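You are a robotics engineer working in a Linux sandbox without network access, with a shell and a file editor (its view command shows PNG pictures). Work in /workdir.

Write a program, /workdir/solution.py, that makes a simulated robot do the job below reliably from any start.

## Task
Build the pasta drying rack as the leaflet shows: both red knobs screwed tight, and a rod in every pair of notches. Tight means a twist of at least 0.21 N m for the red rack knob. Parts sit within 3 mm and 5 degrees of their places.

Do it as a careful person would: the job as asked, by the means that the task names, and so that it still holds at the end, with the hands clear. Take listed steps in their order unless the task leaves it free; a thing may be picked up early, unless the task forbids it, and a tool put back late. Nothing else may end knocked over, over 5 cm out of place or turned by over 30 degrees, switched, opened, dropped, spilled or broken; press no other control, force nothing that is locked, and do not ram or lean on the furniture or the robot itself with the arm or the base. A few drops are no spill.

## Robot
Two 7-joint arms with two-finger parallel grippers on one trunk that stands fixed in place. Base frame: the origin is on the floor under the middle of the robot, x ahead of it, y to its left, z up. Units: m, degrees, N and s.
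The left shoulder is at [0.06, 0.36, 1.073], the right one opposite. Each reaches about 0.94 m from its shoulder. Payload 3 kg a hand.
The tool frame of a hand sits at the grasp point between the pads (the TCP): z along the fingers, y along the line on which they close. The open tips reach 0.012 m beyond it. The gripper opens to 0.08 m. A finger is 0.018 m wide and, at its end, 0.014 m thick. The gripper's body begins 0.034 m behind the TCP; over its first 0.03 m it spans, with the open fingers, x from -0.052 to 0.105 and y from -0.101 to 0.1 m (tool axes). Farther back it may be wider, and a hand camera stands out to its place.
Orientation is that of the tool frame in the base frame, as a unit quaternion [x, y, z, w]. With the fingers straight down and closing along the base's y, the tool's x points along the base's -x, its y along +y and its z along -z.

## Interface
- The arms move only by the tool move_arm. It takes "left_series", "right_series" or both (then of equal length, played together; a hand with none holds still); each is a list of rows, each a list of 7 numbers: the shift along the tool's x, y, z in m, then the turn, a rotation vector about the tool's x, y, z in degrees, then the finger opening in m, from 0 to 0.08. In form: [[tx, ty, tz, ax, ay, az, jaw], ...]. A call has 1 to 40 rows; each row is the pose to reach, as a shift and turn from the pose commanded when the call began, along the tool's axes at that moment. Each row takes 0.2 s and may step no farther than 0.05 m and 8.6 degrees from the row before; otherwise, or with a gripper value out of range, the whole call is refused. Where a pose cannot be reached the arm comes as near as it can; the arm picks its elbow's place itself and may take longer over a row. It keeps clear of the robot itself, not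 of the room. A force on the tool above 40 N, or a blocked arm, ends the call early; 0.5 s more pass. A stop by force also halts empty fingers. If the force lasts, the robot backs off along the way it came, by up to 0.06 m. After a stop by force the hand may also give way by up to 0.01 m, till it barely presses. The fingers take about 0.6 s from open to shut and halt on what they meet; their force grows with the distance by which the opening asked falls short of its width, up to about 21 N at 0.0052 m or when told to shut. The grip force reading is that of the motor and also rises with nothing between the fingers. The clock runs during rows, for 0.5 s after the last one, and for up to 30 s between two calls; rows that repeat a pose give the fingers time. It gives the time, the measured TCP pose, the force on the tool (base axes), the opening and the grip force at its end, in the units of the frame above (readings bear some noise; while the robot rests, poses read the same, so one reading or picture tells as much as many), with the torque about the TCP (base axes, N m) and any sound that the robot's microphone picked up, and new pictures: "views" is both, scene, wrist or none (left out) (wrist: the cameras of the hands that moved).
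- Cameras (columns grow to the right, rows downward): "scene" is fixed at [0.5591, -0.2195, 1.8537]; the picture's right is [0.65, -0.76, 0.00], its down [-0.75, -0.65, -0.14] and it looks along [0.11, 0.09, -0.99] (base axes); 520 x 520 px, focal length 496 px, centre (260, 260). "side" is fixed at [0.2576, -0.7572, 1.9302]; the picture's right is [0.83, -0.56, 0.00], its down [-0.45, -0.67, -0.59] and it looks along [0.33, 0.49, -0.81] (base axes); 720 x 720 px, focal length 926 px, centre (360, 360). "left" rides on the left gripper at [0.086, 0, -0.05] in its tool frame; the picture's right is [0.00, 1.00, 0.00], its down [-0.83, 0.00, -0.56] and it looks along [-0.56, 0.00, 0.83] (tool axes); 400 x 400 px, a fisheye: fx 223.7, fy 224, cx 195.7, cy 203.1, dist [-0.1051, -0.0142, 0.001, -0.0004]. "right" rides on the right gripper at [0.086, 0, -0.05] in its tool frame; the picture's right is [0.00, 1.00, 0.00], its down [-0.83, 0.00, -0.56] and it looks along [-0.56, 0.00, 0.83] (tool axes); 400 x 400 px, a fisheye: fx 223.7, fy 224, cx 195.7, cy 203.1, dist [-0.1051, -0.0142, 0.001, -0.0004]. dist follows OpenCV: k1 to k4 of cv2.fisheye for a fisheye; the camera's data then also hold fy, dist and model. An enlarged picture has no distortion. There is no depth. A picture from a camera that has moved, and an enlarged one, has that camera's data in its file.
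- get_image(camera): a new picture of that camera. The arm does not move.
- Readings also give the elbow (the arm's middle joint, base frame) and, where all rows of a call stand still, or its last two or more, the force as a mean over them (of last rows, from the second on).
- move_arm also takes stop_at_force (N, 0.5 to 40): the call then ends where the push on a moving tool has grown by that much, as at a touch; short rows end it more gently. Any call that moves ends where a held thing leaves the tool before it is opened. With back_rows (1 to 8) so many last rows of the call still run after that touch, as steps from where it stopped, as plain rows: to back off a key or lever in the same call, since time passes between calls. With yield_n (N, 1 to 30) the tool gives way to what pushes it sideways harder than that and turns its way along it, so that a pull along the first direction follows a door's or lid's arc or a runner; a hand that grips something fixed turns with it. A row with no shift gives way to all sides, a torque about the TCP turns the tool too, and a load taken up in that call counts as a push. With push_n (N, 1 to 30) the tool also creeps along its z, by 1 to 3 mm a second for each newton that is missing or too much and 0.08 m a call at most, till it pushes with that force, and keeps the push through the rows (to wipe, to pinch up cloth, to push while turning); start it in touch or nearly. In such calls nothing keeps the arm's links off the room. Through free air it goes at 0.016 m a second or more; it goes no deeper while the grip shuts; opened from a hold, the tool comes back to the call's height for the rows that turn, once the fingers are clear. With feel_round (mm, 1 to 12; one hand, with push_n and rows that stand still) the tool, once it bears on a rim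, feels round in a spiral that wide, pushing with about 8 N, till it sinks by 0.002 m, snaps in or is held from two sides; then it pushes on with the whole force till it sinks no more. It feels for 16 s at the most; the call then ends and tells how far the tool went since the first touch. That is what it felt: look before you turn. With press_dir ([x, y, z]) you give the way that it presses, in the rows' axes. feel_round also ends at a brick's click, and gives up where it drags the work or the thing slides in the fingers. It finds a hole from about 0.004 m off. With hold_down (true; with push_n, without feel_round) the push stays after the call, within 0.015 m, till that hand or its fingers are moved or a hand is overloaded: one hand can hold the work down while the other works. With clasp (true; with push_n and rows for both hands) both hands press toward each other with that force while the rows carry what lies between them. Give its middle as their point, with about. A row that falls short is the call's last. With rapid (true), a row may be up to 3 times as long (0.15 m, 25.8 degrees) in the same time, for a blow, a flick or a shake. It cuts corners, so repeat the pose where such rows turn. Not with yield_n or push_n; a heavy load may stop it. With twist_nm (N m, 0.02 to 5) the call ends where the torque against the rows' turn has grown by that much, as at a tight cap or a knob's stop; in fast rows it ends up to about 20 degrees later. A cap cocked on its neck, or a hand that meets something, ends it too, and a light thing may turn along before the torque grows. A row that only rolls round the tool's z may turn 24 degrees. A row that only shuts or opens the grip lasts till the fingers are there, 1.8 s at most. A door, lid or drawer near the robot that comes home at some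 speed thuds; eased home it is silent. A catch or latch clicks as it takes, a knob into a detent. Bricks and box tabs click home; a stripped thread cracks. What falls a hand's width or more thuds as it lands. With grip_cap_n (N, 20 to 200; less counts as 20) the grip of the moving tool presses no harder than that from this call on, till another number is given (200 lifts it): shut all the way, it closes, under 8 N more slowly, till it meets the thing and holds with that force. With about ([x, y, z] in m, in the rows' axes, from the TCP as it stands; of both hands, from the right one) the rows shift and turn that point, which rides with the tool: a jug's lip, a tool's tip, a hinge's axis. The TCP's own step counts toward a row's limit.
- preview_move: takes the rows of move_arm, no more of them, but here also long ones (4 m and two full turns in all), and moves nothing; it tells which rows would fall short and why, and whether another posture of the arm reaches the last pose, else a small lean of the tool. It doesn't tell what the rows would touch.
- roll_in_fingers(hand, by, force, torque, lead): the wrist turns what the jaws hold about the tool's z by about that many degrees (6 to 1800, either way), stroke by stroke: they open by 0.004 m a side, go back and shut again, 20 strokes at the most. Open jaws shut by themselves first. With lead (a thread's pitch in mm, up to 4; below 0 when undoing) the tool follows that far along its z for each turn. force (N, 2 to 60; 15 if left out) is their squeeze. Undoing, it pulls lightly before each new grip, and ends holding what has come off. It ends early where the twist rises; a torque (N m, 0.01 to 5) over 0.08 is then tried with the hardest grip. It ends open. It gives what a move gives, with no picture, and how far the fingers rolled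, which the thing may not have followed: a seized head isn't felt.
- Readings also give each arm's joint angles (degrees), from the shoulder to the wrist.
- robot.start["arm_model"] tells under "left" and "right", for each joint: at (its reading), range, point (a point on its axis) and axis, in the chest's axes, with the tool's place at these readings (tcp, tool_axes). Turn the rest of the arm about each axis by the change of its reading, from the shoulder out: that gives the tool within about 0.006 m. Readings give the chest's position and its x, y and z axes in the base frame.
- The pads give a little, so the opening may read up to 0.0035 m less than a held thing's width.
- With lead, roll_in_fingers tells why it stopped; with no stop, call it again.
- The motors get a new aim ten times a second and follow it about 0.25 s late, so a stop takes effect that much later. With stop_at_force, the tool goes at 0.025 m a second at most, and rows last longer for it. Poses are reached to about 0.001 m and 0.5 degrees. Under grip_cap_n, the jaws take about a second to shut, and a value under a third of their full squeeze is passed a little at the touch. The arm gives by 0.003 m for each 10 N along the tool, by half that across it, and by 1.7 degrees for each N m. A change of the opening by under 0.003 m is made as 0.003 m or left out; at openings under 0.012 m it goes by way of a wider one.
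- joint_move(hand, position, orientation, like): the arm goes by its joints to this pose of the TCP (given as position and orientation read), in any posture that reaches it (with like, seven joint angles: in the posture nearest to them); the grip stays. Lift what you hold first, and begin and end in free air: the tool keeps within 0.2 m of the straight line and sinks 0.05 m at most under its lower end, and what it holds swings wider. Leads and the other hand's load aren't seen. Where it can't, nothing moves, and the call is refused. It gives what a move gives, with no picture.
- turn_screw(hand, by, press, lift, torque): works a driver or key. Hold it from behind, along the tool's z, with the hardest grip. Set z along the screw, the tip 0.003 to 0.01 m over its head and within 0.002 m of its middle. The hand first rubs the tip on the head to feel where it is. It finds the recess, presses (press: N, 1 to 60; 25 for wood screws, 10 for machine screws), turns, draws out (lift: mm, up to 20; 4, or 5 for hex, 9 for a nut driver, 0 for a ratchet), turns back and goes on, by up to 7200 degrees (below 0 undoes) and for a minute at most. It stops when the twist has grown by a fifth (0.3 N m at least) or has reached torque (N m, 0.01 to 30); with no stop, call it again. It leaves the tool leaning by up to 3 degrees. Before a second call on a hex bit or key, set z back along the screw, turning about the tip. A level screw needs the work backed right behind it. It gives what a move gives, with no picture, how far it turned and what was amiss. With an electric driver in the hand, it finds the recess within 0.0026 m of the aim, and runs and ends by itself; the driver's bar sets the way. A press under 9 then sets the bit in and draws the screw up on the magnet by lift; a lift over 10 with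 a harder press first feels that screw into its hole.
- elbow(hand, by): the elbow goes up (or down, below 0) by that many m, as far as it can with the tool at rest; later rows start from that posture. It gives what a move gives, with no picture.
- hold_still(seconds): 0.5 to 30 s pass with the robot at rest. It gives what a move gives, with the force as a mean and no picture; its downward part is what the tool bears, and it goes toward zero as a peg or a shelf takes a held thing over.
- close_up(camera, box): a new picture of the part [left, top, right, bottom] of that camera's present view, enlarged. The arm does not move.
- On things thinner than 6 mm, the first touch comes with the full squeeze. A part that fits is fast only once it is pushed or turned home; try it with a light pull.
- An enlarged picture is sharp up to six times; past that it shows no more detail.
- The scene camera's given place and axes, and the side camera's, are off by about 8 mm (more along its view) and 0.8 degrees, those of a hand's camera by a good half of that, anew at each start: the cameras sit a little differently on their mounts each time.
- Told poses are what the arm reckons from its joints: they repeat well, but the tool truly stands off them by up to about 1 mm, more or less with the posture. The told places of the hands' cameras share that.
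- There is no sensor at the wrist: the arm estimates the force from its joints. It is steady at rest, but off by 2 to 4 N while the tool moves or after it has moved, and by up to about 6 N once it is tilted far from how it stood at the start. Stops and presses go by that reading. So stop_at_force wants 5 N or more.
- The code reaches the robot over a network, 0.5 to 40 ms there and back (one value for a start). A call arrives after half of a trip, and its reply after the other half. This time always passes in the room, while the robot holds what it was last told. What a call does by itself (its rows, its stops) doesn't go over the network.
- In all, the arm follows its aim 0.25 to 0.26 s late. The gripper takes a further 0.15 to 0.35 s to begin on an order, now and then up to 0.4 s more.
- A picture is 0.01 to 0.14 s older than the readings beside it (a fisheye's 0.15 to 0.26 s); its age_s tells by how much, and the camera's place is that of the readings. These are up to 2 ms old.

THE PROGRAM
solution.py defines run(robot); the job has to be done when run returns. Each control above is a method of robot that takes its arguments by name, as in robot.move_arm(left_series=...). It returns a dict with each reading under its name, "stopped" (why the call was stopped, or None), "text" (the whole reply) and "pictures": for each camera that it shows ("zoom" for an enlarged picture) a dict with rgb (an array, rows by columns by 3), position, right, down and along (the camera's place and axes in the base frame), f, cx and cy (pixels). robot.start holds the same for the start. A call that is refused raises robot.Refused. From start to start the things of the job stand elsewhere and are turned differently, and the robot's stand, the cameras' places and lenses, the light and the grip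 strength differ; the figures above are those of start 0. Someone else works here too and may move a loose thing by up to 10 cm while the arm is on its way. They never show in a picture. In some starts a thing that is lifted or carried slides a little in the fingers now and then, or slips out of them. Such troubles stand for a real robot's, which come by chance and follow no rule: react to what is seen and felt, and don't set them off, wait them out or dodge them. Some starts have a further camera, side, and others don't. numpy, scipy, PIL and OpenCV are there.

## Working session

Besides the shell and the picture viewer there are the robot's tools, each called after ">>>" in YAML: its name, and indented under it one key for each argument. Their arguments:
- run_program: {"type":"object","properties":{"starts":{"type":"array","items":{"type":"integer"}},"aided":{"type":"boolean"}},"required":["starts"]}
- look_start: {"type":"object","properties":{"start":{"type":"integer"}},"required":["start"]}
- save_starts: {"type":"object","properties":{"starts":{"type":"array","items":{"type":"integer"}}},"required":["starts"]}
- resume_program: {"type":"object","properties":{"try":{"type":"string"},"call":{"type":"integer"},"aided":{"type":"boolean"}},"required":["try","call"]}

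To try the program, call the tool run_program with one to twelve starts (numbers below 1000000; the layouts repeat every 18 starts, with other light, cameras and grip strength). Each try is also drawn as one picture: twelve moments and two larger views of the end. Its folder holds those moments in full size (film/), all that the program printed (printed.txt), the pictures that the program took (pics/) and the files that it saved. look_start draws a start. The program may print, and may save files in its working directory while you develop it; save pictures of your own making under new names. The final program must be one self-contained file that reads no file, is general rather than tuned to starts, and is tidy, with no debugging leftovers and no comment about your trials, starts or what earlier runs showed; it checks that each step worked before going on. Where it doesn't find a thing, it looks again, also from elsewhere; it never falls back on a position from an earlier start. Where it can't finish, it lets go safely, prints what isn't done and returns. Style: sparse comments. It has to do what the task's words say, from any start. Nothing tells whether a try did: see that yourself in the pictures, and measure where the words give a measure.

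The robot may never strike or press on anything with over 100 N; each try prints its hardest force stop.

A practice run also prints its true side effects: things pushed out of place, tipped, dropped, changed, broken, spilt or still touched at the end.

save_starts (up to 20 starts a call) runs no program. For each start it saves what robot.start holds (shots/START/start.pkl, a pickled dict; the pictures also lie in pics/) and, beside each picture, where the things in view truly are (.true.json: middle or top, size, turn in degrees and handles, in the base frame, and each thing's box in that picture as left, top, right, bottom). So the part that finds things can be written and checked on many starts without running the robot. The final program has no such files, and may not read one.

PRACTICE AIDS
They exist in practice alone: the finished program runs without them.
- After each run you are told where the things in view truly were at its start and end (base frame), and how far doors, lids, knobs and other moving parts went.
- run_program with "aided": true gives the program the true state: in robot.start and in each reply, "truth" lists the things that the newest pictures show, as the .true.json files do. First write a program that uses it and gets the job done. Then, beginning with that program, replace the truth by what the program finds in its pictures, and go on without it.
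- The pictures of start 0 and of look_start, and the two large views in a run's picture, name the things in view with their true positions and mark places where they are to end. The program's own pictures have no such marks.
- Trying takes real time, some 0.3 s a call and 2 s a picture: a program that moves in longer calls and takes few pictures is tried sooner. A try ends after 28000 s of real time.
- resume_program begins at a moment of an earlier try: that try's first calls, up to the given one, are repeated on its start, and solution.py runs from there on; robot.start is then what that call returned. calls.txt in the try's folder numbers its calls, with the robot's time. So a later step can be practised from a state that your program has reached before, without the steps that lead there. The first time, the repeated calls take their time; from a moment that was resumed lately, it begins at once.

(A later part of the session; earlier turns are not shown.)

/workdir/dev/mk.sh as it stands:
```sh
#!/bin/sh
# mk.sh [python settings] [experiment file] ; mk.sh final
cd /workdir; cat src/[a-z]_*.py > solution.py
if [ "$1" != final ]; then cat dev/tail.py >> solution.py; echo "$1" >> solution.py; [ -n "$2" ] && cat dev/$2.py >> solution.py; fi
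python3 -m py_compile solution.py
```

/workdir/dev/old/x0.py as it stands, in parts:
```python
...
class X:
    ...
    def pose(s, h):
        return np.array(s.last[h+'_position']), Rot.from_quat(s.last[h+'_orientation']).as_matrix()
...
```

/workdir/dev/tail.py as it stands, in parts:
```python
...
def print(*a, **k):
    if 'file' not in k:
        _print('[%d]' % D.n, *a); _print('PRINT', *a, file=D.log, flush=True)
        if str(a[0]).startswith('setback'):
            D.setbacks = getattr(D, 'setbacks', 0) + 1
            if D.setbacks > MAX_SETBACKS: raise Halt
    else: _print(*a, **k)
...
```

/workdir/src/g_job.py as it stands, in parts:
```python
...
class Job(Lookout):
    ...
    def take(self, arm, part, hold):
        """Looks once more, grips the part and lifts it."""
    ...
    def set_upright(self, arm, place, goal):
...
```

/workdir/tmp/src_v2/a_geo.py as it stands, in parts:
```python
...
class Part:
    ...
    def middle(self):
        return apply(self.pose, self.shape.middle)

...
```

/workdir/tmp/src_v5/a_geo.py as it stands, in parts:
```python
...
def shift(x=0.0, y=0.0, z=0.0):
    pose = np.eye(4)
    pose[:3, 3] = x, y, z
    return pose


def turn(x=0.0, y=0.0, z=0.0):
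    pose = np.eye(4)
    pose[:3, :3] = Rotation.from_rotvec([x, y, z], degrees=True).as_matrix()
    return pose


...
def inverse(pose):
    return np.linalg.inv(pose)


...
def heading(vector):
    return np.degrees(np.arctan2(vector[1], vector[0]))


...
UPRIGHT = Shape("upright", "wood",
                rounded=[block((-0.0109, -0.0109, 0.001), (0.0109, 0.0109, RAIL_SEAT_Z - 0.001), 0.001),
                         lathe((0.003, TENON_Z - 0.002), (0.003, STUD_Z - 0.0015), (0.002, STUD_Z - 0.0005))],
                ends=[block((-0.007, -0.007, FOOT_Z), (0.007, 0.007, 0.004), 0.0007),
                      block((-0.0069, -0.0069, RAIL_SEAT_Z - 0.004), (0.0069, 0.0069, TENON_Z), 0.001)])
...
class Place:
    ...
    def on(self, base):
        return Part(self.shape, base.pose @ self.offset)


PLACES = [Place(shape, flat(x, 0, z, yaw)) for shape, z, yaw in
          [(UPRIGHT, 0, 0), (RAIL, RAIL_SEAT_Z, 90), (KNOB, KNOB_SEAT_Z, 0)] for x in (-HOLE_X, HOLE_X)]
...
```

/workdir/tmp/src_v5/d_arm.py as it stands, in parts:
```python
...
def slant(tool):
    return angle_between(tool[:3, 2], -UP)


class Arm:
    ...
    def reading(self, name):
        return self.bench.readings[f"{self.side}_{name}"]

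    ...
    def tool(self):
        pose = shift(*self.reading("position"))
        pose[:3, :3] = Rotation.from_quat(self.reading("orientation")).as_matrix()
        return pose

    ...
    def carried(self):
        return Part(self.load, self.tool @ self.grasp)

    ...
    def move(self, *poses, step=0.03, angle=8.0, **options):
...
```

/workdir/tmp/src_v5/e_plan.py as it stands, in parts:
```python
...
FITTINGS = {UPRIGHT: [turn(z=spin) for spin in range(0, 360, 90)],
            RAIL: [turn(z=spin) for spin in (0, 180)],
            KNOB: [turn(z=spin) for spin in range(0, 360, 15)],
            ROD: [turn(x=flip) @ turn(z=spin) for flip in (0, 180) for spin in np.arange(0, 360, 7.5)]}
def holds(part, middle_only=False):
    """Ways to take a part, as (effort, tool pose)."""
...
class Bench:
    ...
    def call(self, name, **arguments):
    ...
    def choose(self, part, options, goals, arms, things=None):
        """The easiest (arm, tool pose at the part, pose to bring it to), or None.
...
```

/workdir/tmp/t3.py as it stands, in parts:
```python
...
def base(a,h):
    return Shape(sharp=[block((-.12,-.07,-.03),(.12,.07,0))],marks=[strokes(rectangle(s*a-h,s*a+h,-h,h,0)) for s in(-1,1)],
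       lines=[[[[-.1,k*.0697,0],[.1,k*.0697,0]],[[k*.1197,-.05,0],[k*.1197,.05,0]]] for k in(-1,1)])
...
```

```bash
cd /workdir; sh dev/mk.sh final; cp -r src tmp/src_v6; ls runs/039_start2/states | sort -n | head -30 | tr '\n' ' '; grep -n "^==\|PRINT\|STOPPED\|THING" runs/039_start2/log.txt | head -40 | cut -c1-170; cat dev/drag.py | head -30
```

```text
2.pkl 67.pkl 88.pkl 110.pkl 118.pkl 125.pkl 133.pkl 141.pkl 149.pkl 157.pkl 168.pkl 178.pkl 186.pkl 194.pkl 201.pkl 209.pkl 213.pkl 265.pkl 344.pkl 351.pkl 353.pkl 438.pkl 3:== let_go call 2 real 1 []
4:== review call 2 real 1 []
101:   STOPPED: stopped in row 7 (left hand): the force on the tool changed by as much as was asked; the commanded pose now lies on the row's line, as far along as the to
182:   THING base [0.7903 0.103  0.7556] yaw176.9 tilt0.0
183:   THING parts board [0.705  0.3251 0.7527] yaw-0.6 tilt0.0
184:   THING rod board [ 0.7643 -0.3263  0.7528] yaw177.6 tilt0.0
185:   THING upright [0.7194 0.2653 0.8445] yaw-1.1 tilt0.1
186:   THING upright [0.7893 0.2639 0.8445] yaw-0.4 tilt0.0
187:   THING rod [ 0.8389 -0.3295  0.7609] yaw87.5 tilt90.0
188:   THING rod [ 0.7197 -0.3246  0.7609] yaw87.6 tilt90.0
189:   THING rod [ 0.7497 -0.3255  0.761 ] yaw87.6 tilt89.9
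190:   THING rod [ 0.7799 -0.3272  0.7609] yaw87.5 tilt90.0
191:   THING rod [ 0.8099 -0.3285  0.7609] yaw87.5 tilt90.0
192:   THING rod [ 0.87   -0.3307  0.761 ] yaw87.6 tilt90.0
193:   THING rod [ 0.6596 -0.322   0.7609] yaw87.6 tilt90.0
194:   THING rod [ 0.6885 -0.3233  0.7609] yaw87.6 tilt90.0
195:   THING rail [0.7057 0.3951 0.765 ] yaw-0.7 tilt1.2
196:   THING rail [0.7048 0.3375 0.7651] yaw-0.7 tilt0.6
197:   THING knob [0.6266 0.2932 0.7673] yaw-0.2 tilt0.9
198:   THING knob [0.644  0.1838 0.7521] yaw0.4 tilt179.8
199:== advance call 67 real 129 []
200:== set_aside call 67 real 129 ['knob[0.644  0.1838 0.7521]']
226:== advance call 88 real 167 []
227:== set_aside call 88 real 167 ['knob[0.6738 0.5716 0.7533]']
254:== advance call 110 real 199 []
255:== push_base call 110 real 199 []
266:== advance call 118 real 220 []
267:== push_base call 118 real 220 []
276:== advance call 125 real 239 []
277:== push_base call 125 real 239 []
287:== advance call 133 real 261 []
288:== push_base call 133 real 261 []
298:== advance call 141 real 282 []
299:== push_base call 141 real 282 []
309:== advance call 149 real 304 []
310:== push_base call 149 real 304 []
320:== advance call 157 real 322 []
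321:== push_base call 157 real 322 []
336:== advance call 168 real 345 []
337:== push_base call 168 real 345 []
def main(job):
    def truth():
        t=[t for t in job.call('get_image',camera='scene')['truth'] if 'rack base' in t['name']]
        return t and t[0]
    t=[t for t in job.robot.start['truth'] if 'rack base' in t['name']][0]
    B=flat(*t['centre'],t['yaw'])@shift(z=.015); arm=job.left
    job.right.move(shift(z=.03)@job.right.tool, job.right.home)
    az=arm.bearing(B[:3,3])
    for press,lean,move in [(20,0,(-.04,0,-15)),(26,0,(0,.02,15)),(25,8,(-.03,-.02,-20))]:
        hand=hand_pose((0,0,0),az,-lean)
        hand=hand if arm.slack(B@hand)>arm.slack(B@hand_pose((0,0,0),az,lean)) or 1 else hand
        opts=[hand_pose((0,0,0),az,s*lean) for s in (1,-1)]
        hand=max(opts,key=lambda h:arm.slack(shift(*B[:3,3])@h))
        tips=apply(hand,FINGER_POINTS); low=tips[tips[:,2].argmin()]
        tool=shift(*B[:3,3])@shift(z=-low[2])@hand
        arm.opening=.08
        arm.move(shift(z=max(0,1.05-arm.tool[2,3])if press==20 else 0)@arm.tool,arm.drawn_in(shift(z=.25 if press==20 else .03)@tool),shift(z=.01)@tool)
        print('touch',arm.move(shift(z=-.006)@tool,step=.0015,stop_at_force=6),(arm.tool[2,3]-tool[2,3])*1e3,'slack',arm.slack(tool))
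        B2=shift(move[0],move[1])@B@turn(z=move[2])
        T0=arm.tool
        rows=arm.path([T0,B2@inverse(B)@T0],.006,2)
        for k in range(12):
            arm.play([untwist(inverse(T0)@shift(z=-.0007)@T0)]); arm.rest(); print(k,arm.tool[2,3],arm.reading('contact_force'))
            if arm.reading('contact_force')[2]>press-3: break
        arm.play([untwist(inverse(T0)@r) for r in rows+rows[-1:]*2])
        print('F',arm.reading('contact_force'),arm.reading('torque'),'tool moved',untwist(arm.tool@inverse(B2@inverse(B)@T0))[3:],(arm.tool-B2@inverse(B)@T0)[:3,3]*1e3)
        arm.move(shift(z=.03)@arm.tool)
        arm.move(shift(-.2,.15,.25)@arm.tool)
        t=truth(); print('want',B2[:2,3],heading(B2[:3,0]),'got',t['centre'],t['yaw'])
        arm.move(shift(.2,-.15,-.25)@arm.tool)
```

```bash
cd /workdir; cat > dev/tow.py <<'E'
def main(job):
    def truth(tag):
        T=job.call('get_image',camera='scene')['truth']
        for t in T:
            if 'rack base' in t['name'] or 'upright' in t['name'] and abs(t['centre'][1]-job.base.middle[1])<.12: print(tag,t['name'][:10],t['centre'],t['yaw'],t['tilt'])
    place=min(PLACES[:2],key=lambda p:np.linalg.norm(p.on(job.base).middle-job.left.shoulder))
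    part=min([p for p in job.loose if p.shape is UPRIGHT],key=lambda p:p.middle[0])
    seat=place.on(job.base).pose
    def goals(arm,grasp):
        return [(0,seat@f) for f in FITTINGS[UPRIGHT] if abs((seat@f@inverse(grasp))[:3,1]@job.base.pose[:3,0])>.9]
    arm,hold,goal=job.choose(part,holds(part,True),goals,[job.left])
    release=job.release
    def tow(arm,opening=None):
        truth('start'); link=inverse(arm.tool)@job.base.pose
        for dx,dy,da in MOVES:
            c=arm.carried.pose[:3,3]
            end=shift(*c+(dx,dy,0))@turn(z=da)@shift(*-c)@arm.tool
            st=arm.move(end,step=.004,angle=2,stop_at_force=20)
            B=arm.tool@link
            print((dx,dy,da),st,'F',arm.reading('contact_force'),'T',arm.reading('torque'),'gap',arm.gap,'want',B[:2,3],heading(B[:3,0]))
            truth('  got')
        r=release(arm); truth('released'); return r
    job.release=tow
    job.take(arm,part,hold); print('slant',slant(hold),'F',arm.reading('contact_force'),'T',arm.reading('torque'))
    job.set_upright(arm,place,goal)
E
sh dev/mk.sh "RESUME='/workdir/runs/039_start2/states/110.pkl'; MOVES=[(-.04,0,0),(-.04,0,0),(.04,0,0),(0,-.03,0),(0,.03,0),(0,0,20),(0,0,-20),(0,0,-20),(-.03,0,0)]" tow
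```

```text
(no output)
```

>>> resume_program:
  try: "039_start2"
  call: 110
  aided: true

```text
start 2: the program ran to its end; ended at 239 s after 44 calls; force stops 0; side effects: none; picture: runs/040_start2/film.png
truly, at the start (base frame, m): pasta rack base middle [0.79, 0.103, 0.755], turned -3.0 degrees; pasta rack upright middle [0.789, 0.264, 0.843], turned -91.0 degrees; notched rail middle [0.705, 0.395, 0.765], turned -91.0 degrees; pasta rack upright middle [0.719, 0.265, 0.843], turned -91.0 degrees; notched rail middle [0.705, 0.337, 0.765], turned -91.0 degrees; drying rod middle [0.66, -0.322, 0.76], turned 178.0 degrees; drying rod middle [0.689, -0.323, 0.76], turned -2.0 degrees; drying rod middle [0.72, -0.324, 0.76], turned 178.0 degrees; drying rod middle [0.75, -0.325, 0.76], turned 178.0 degrees; drying rod middle [0.78, -0.327, 0.76], turned 178.0 degrees; drying rod middle [0.81, -0.328, 0.76], turned 178.0 degrees; drying rod middle [0.839, -0.329, 0.76], turned -2.0 degrees; drying rod middle [0.87, -0.33, 0.76], turned 178.0 degrees; red rack knob middle [0.644, 0.183, 0.751], turned -28.0 degrees; red rack knob middle [0.626, 0.293, 0.767], turned -125.0 degrees; rod board middle [0.765, -0.326, 0.752], turned -92.0 degrees
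truly, at the end (base frame, m): pasta rack base middle [0.709, 0.078, 0.755], turned -22.0 degrees; pasta rack upright middle [0.789, 0.264, 0.843], turned -91.0 degrees; notched rail middle [0.705, 0.395, 0.765], turned -91.0 degrees; pasta rack upright middle [0.626, 0.112, 0.85], turned 157.0 degrees; notched rail middle [0.705, 0.337, 0.765], turned -91.0 degrees; drying rod middle [0.66, -0.322, 0.76], turned 178.0 degrees; drying rod middle [0.689, -0.323, 0.76], turned -2.0 degrees; drying rod middle [0.72, -0.324, 0.76], turned 178.0 degrees; drying rod middle [0.75, -0.325, 0.76], turned 178.0 degrees; drying rod middle [0.78, -0.327, 0.76], turned 178.0 degrees; drying rod middle [0.81, -0.328, 0.76], turned 178.0 degrees; drying rod middle [0.839, -0.329, 0.76], turned -2.0 degrees; drying rod middle [0.87, -0.33, 0.76], turned 178.0 degrees; red rack knob middle [0.651, 0.601, 0.751], turned 160.0 degrees; red rack knob middle [0.626, 0.293, 0.767], turned -125.0 degrees; pasta rack parts board middle [0.705, 0.325, 0.752], turned -91.0 degrees
[121] slant 20.020992507922415 F [-1.7, -1.5, 0.0] T [0.08, -0.33, -0.05]
[133] start pasta rack [0.79, 0.103, 0.755] -3.0 0
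[133] start pasta rack [0.701, 0.11, 0.851] 177.0 1
[134] (-0.04, 0, 0) False F [7.5, -2.5, 6.2] T [0.09, -0.79, -0.04] gap 0.0214 want [0.7572 0.1057] 176.7018816601678
[135]   got pasta rack [0.762, 0.105, 0.756] -3.0 1
[135]   got pasta rack [0.668, 0.112, 0.851] 177.0 3
[136] (-0.04, 0, 0) False F [5.9, -1.2, 5.8] T [0.13, -0.48, 0.01] gap 0.0215 want [0.7157 0.1046] 176.469491218429
[137]   got pasta rack [0.722, 0.105, 0.756] -3.0 1
[137]   got pasta rack [0.627, 0.111, 0.851] 177.0 3
[138] (0.04, 0, 0) True F [0.1, -3.3, 1.5] T [0.31, -0.18, -0.05] gap 0.0217 want [0.7354 0.1027] 176.38578520404604
[139]   got pasta rack [0.734, 0.105, 0.755] -3.0 0
[139]   got pasta rack [0.646, 0.11, 0.851] 177.0 1
[140] (0, -0.03, 0) False F [-4.9, 4.2, 11.4] T [0.75, 0.26, 0.05] gap 0.0217 want [0.7345 0.0786] 176.76991189362812
[141]   got pasta rack [0.733, 0.102, 0.761] -3.0 5
[141]   got pasta rack [0.646, 0.093, 0.856] 178.0 8
[142] (0, 0.03, 0) False F [-3.7, -6.1, 1.6] T [-0.32, -0.04, 0.08] gap 0.0216 want [0.734 0.099] 176.30868915556653
[143]   got pasta rack [0.733, 0.103, 0.755] -3.0 0
[143]   got pasta rack [0.645, 0.108, 0.851] 177.0 1
[144] (0, 0, 20) False F [3.1, -1.8, 3.1] T [0.21, -0.19, -0.73] gap 0.0217 want [0.7352 0.1312] -165.10157970388508
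[145]   got pasta rack [0.739, 0.129, 0.755] 13.0 0
[145]   got pasta rack [0.649, 0.11, 0.851] -166.0 1
[146] (0, 0, -20) False F [-0.8, 0.3, 2.8] T [0.32, -0.24, 0.56] gap 0.0215 want [0.736  0.1061] 177.385831933503
[147]   got pasta rack [0.738, 0.114, 0.755] 1.0 0
[147]   got pasta rack [0.648, 0.112, 0.851] 179.0 0
[148] (0, 0, -20) False F [1.8, -1.0, 0.7] T [0.04, -0.23, 0.19] gap 0.0215 want [0.7288 0.0736] 157.25600238774305
[149]   got pasta rack [0.733, 0.081, 0.755] -19.0 0
[149]   got pasta rack [0.648, 0.111, 0.851] 159.0 0
[150] (-0.03, 0, 0) False F [4.2, -1.8, 1.8] T [0.2, -0.53, 0.13] gap 0.0215 want [0.7017 0.0729] 156.66110098072477
[151]   got pasta rack [0.709, 0.078, 0.755] -22.0 0
[151]   got pasta rack [0.622, 0.111, 0.851] 157.0 3
[154] released pasta rack [0.709, 0.078, 0.755] -22.0 0
[154] released pasta rack [0.626, 0.112, 0.85] 157.0 0
calls 154 views 4 real 230
```

```bash
cd /workdir; cat dev/mock.py; grep -n "^138 " -A3 runs/040_start2/log.txt | cut -c1-300
```

```text
exec(open('/workdir/dev/lib.py').read())
import types, traceback
def true_parts(T):
    P=[]
    for n,ts in T.items():
      for t in ts:
        c=np.array(t['centre'])
        if 'upright' in n: P.append(Part(UPRIGHT,flat(*c,t['yaw'])@shift(z=-.0795)))
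        if 'rail' in n: P.append(Part(RAIL,flat(*c,t['yaw']+90)@turn(x=t['tilt'])@shift(z=-.009)))
        if 'knob' in n: P.append(Part(KNOB,flat(*c,t['yaw'])@turn(x=t['tilt'])@shift(z=-.011)))
        if 'drying rod' in n: P.append(Part(ROD,flat(*c,t['yaw'])@turn(x=t['tilt'])))
    return P
def fit(part,views,spread,frame=None,screens=()): return Part(part.shape,part.pose.copy()),1.0
Arm.look=lambda self,*a,**k: types.SimpleNamespace(eye=(self.tool@self.mount)[:3,3])
class R:
    class Refused(Exception): pass
class Mock(Job):
    def __init__(self,s):
        r=R(); r.start=pickle.load(open(f'/workdir/shots/{s}/start.pkl','rb')); self.s=s
        super().__init__(r); self.readings=dict(r.start,text=''); self.rows=0; self.notes=[]; self.first=True; self.worst=1; self.t0=time.time()
    def call(self,name,**a):
        for arm in self.arms:
            rows=a.get(arm.side+'_series')
            if rows:
                T=arm.tool; self.rows+=len(rows)+2.5
                for r in rows: self.worst=min(self.worst,arm.slack(T@twist(np.array(r[:6]))))
                P=T@twist(np.array(rows[-1][:6]))
                self.readings[arm.side+'_position']=P[:3,3]; self.readings[arm.side+'_orientation']=Rotation.from_matrix(P[:3,:3]).as_quat()
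                self.readings[arm.side+'_finger_gap']=rows[-1][6] or self.width
        return dict(stopped=None,text='')
    def review(self):
        self.sweep()
        if not self.first: return
        self.first=False
        T=truth_of(self.s); self.table=.74; self.loose=true_parts(T); b=T['pasta rack base'][0]
        self.base=Part(BASE,flat(*b['centre'],b['yaw'])@shift(z=.015))
        U=sorted([p.middle for p in self.loose if p.shape is UPRIGHT],key=lambda m:m[0])
        self.board=Part(BOARD,flat(*U[0][:2],.756,heading(U[1]-U[0]))@shift(-.015,.06))
        rods=[p for p in self.loose if p.shape is ROD]
        self.tray=Part(TRAY,flat(*np.mean([r.middle for r in rods],axis=0)[:2],.744,90+heading(rods[0].pose[:3,2])))
        left=self.tray.middle[1]+1.08
        self.brink=np.float32(np.minimum(GRID[...,0]-.552,min(left,.74)-GRID[...,1])); self.ground=np.float32(np.minimum(self.brink,np.minimum(.98-GRID[...,0],GRID[...,1]+.3)))
        if os.environ.get('LIE'):
            shape=SH[os.environ['LIE']]; rng=np.random.default_rng(self.s+int(os.environ.get('SEED',0))); self.loose.remove(next(p for p in self.loose if p.shape is shape))
            while True:
                x,y,yaw=rng.uniform((.62,.05,0),(.85,.52,360)) if shape is not ROD else rng.uniform((.62,-.35,0),(.85,.1,360))
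                A=attitudes(shape,yaw); p=self.laid(resting(shape,A[rng.integers(len(A))],x,y,self.floor(x,y)))
                if min(t.distance(apply(p.pose,shape.cover)).min() for t in self.loose if t.standing)>.002: break
            self.loose.append(p); self.notes.append('LIE(%.2f,%.2f,%.3f yaw%d tilt%d)'%(*p.middle,yaw,p.tilt))
        for p in self.loose:
            if p.shape in (RAIL,KNOB): self.view_of(p,.18 if p.shape is KNOB else .27)
    def examine(self,part):
        self.view_of(part,.18 if part.shape is KNOB else .27)
        x,y,_=part.middle
        if part.shape is KNOB:
            A=turn() if part.tilt<40 else turn(x=180) if part.tilt>150 else turn(z=heading(part.pose[:3,2]))@turn(y=90)
            part.put(resting(KNOB,A,x,y,.74).pose)
        elif getattr(self,'tipping',0): part.put(resting(RAIL,turn(z=heading(part.pose[:3,0]))@turn(x=90*(part.tilt>135)),x,y,.74).pose)
        elif self.floor(x,y)==.74: part.put(shift(z=.74-part.lowest)@part.pose)
    def slide(self,r):
        self.width=0; low=Arm.lower; Arm.lower=lambda a,d,f: low(a,.006,f) or True
        ok=super().slide(r); Arm.lower=low
        if ok: self.notes.append('slide')
        return ok
    def tip(self,r):
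        self.tipping=1; ok=super().tip(r); self.tipping=0
        if ok: self.notes.append('tip')
        return ok
    def take(self,arm,part,hold):
        self.width=np.mean(WIDTHS[part.shape]); super().take(arm,part,hold); self.pick='%s%s%d'%(part.shape.name[:3],arm.side[0].upper(),slant(hold))
    def release(self,arm,*a):
        if len(self.notes)>int(os.environ.get("N",32)) or time.time()-self.t0>120: raise KeyboardInterrupt
        self.notes.append(self.pick+'>%d'%slant(arm.tool)+('@%.2f,%.2f'%tuple(arm.tool[:2,3]) if arm.tool[2,3]<.8 else '')); return super().release(arm,*a)
    def screw(self,arm,place,axis,idle):
        arm.grip(.038); arm.move(shift(z=.05)@arm.tool); self.tight.add(place); self.notes.append(self.pick)
    def inspect_rack(self): self.rack_view(self.left); self.view_of(Part(BASE, self.base.pose @ shift(z=0.1)), 0.36, (0, -17), self.left)
    def push_base(self):
        ok=super().push_base()
        if ok: self.notes.append('push(%.3f,%.3f,%d)'%(*self.base.middle[:2],heading(self.base.pose[:3,0])))
        return ok
for s in eval(sys.argv[1]):
    t=time.time(); m=Mock(s)
    try: m.build(); m.park()
    except KeyboardInterrupt: pass
    except Exception: traceback.print_exc()
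    P=PushPlanner(m)
    print(s,m.undone() or 'OK','cpu %d sim %d short %.3f slack %.3f'%(time.time()-t,m.rows*.2,P.shortfall(*P.start),m.worst),' '.join(n for n in m.notes if not os.environ.get('LIE') or os.environ.get('ALL') or n[:3] in ('LIE','sli','tip',os.environ['LIE'][:3])),flush=True)
38:138 t219 move L 11 tow<set_upright<main {'stop_at_force': 20} [0.6475 0.1106 0.9175] yaw-93.5 sl20 F [0.1, -3.3, 1.5] T [0.31, -0.18, -0.05] gap 0.0217 40.6 q 29 25 -11 109 35 46 -98
39-   >> stopped in row 10 (left hand): the force on the tool changed by as much as was asked; the commanded pose now lies on the row's line, as far along as the tool got
40-   STOPPED: stopped in row 10 (left hand): the force on the tool changed by as much as was asked; the commanded pose now lies on the row's line, as far along as the tool got
41-PRINT (0.04, 0, 0) True F [0.1, -3.3, 1.5] T [0.31, -0.18, -0.05] gap 0.0217 want [0.7354 0.1027] 176.38578520404604
```

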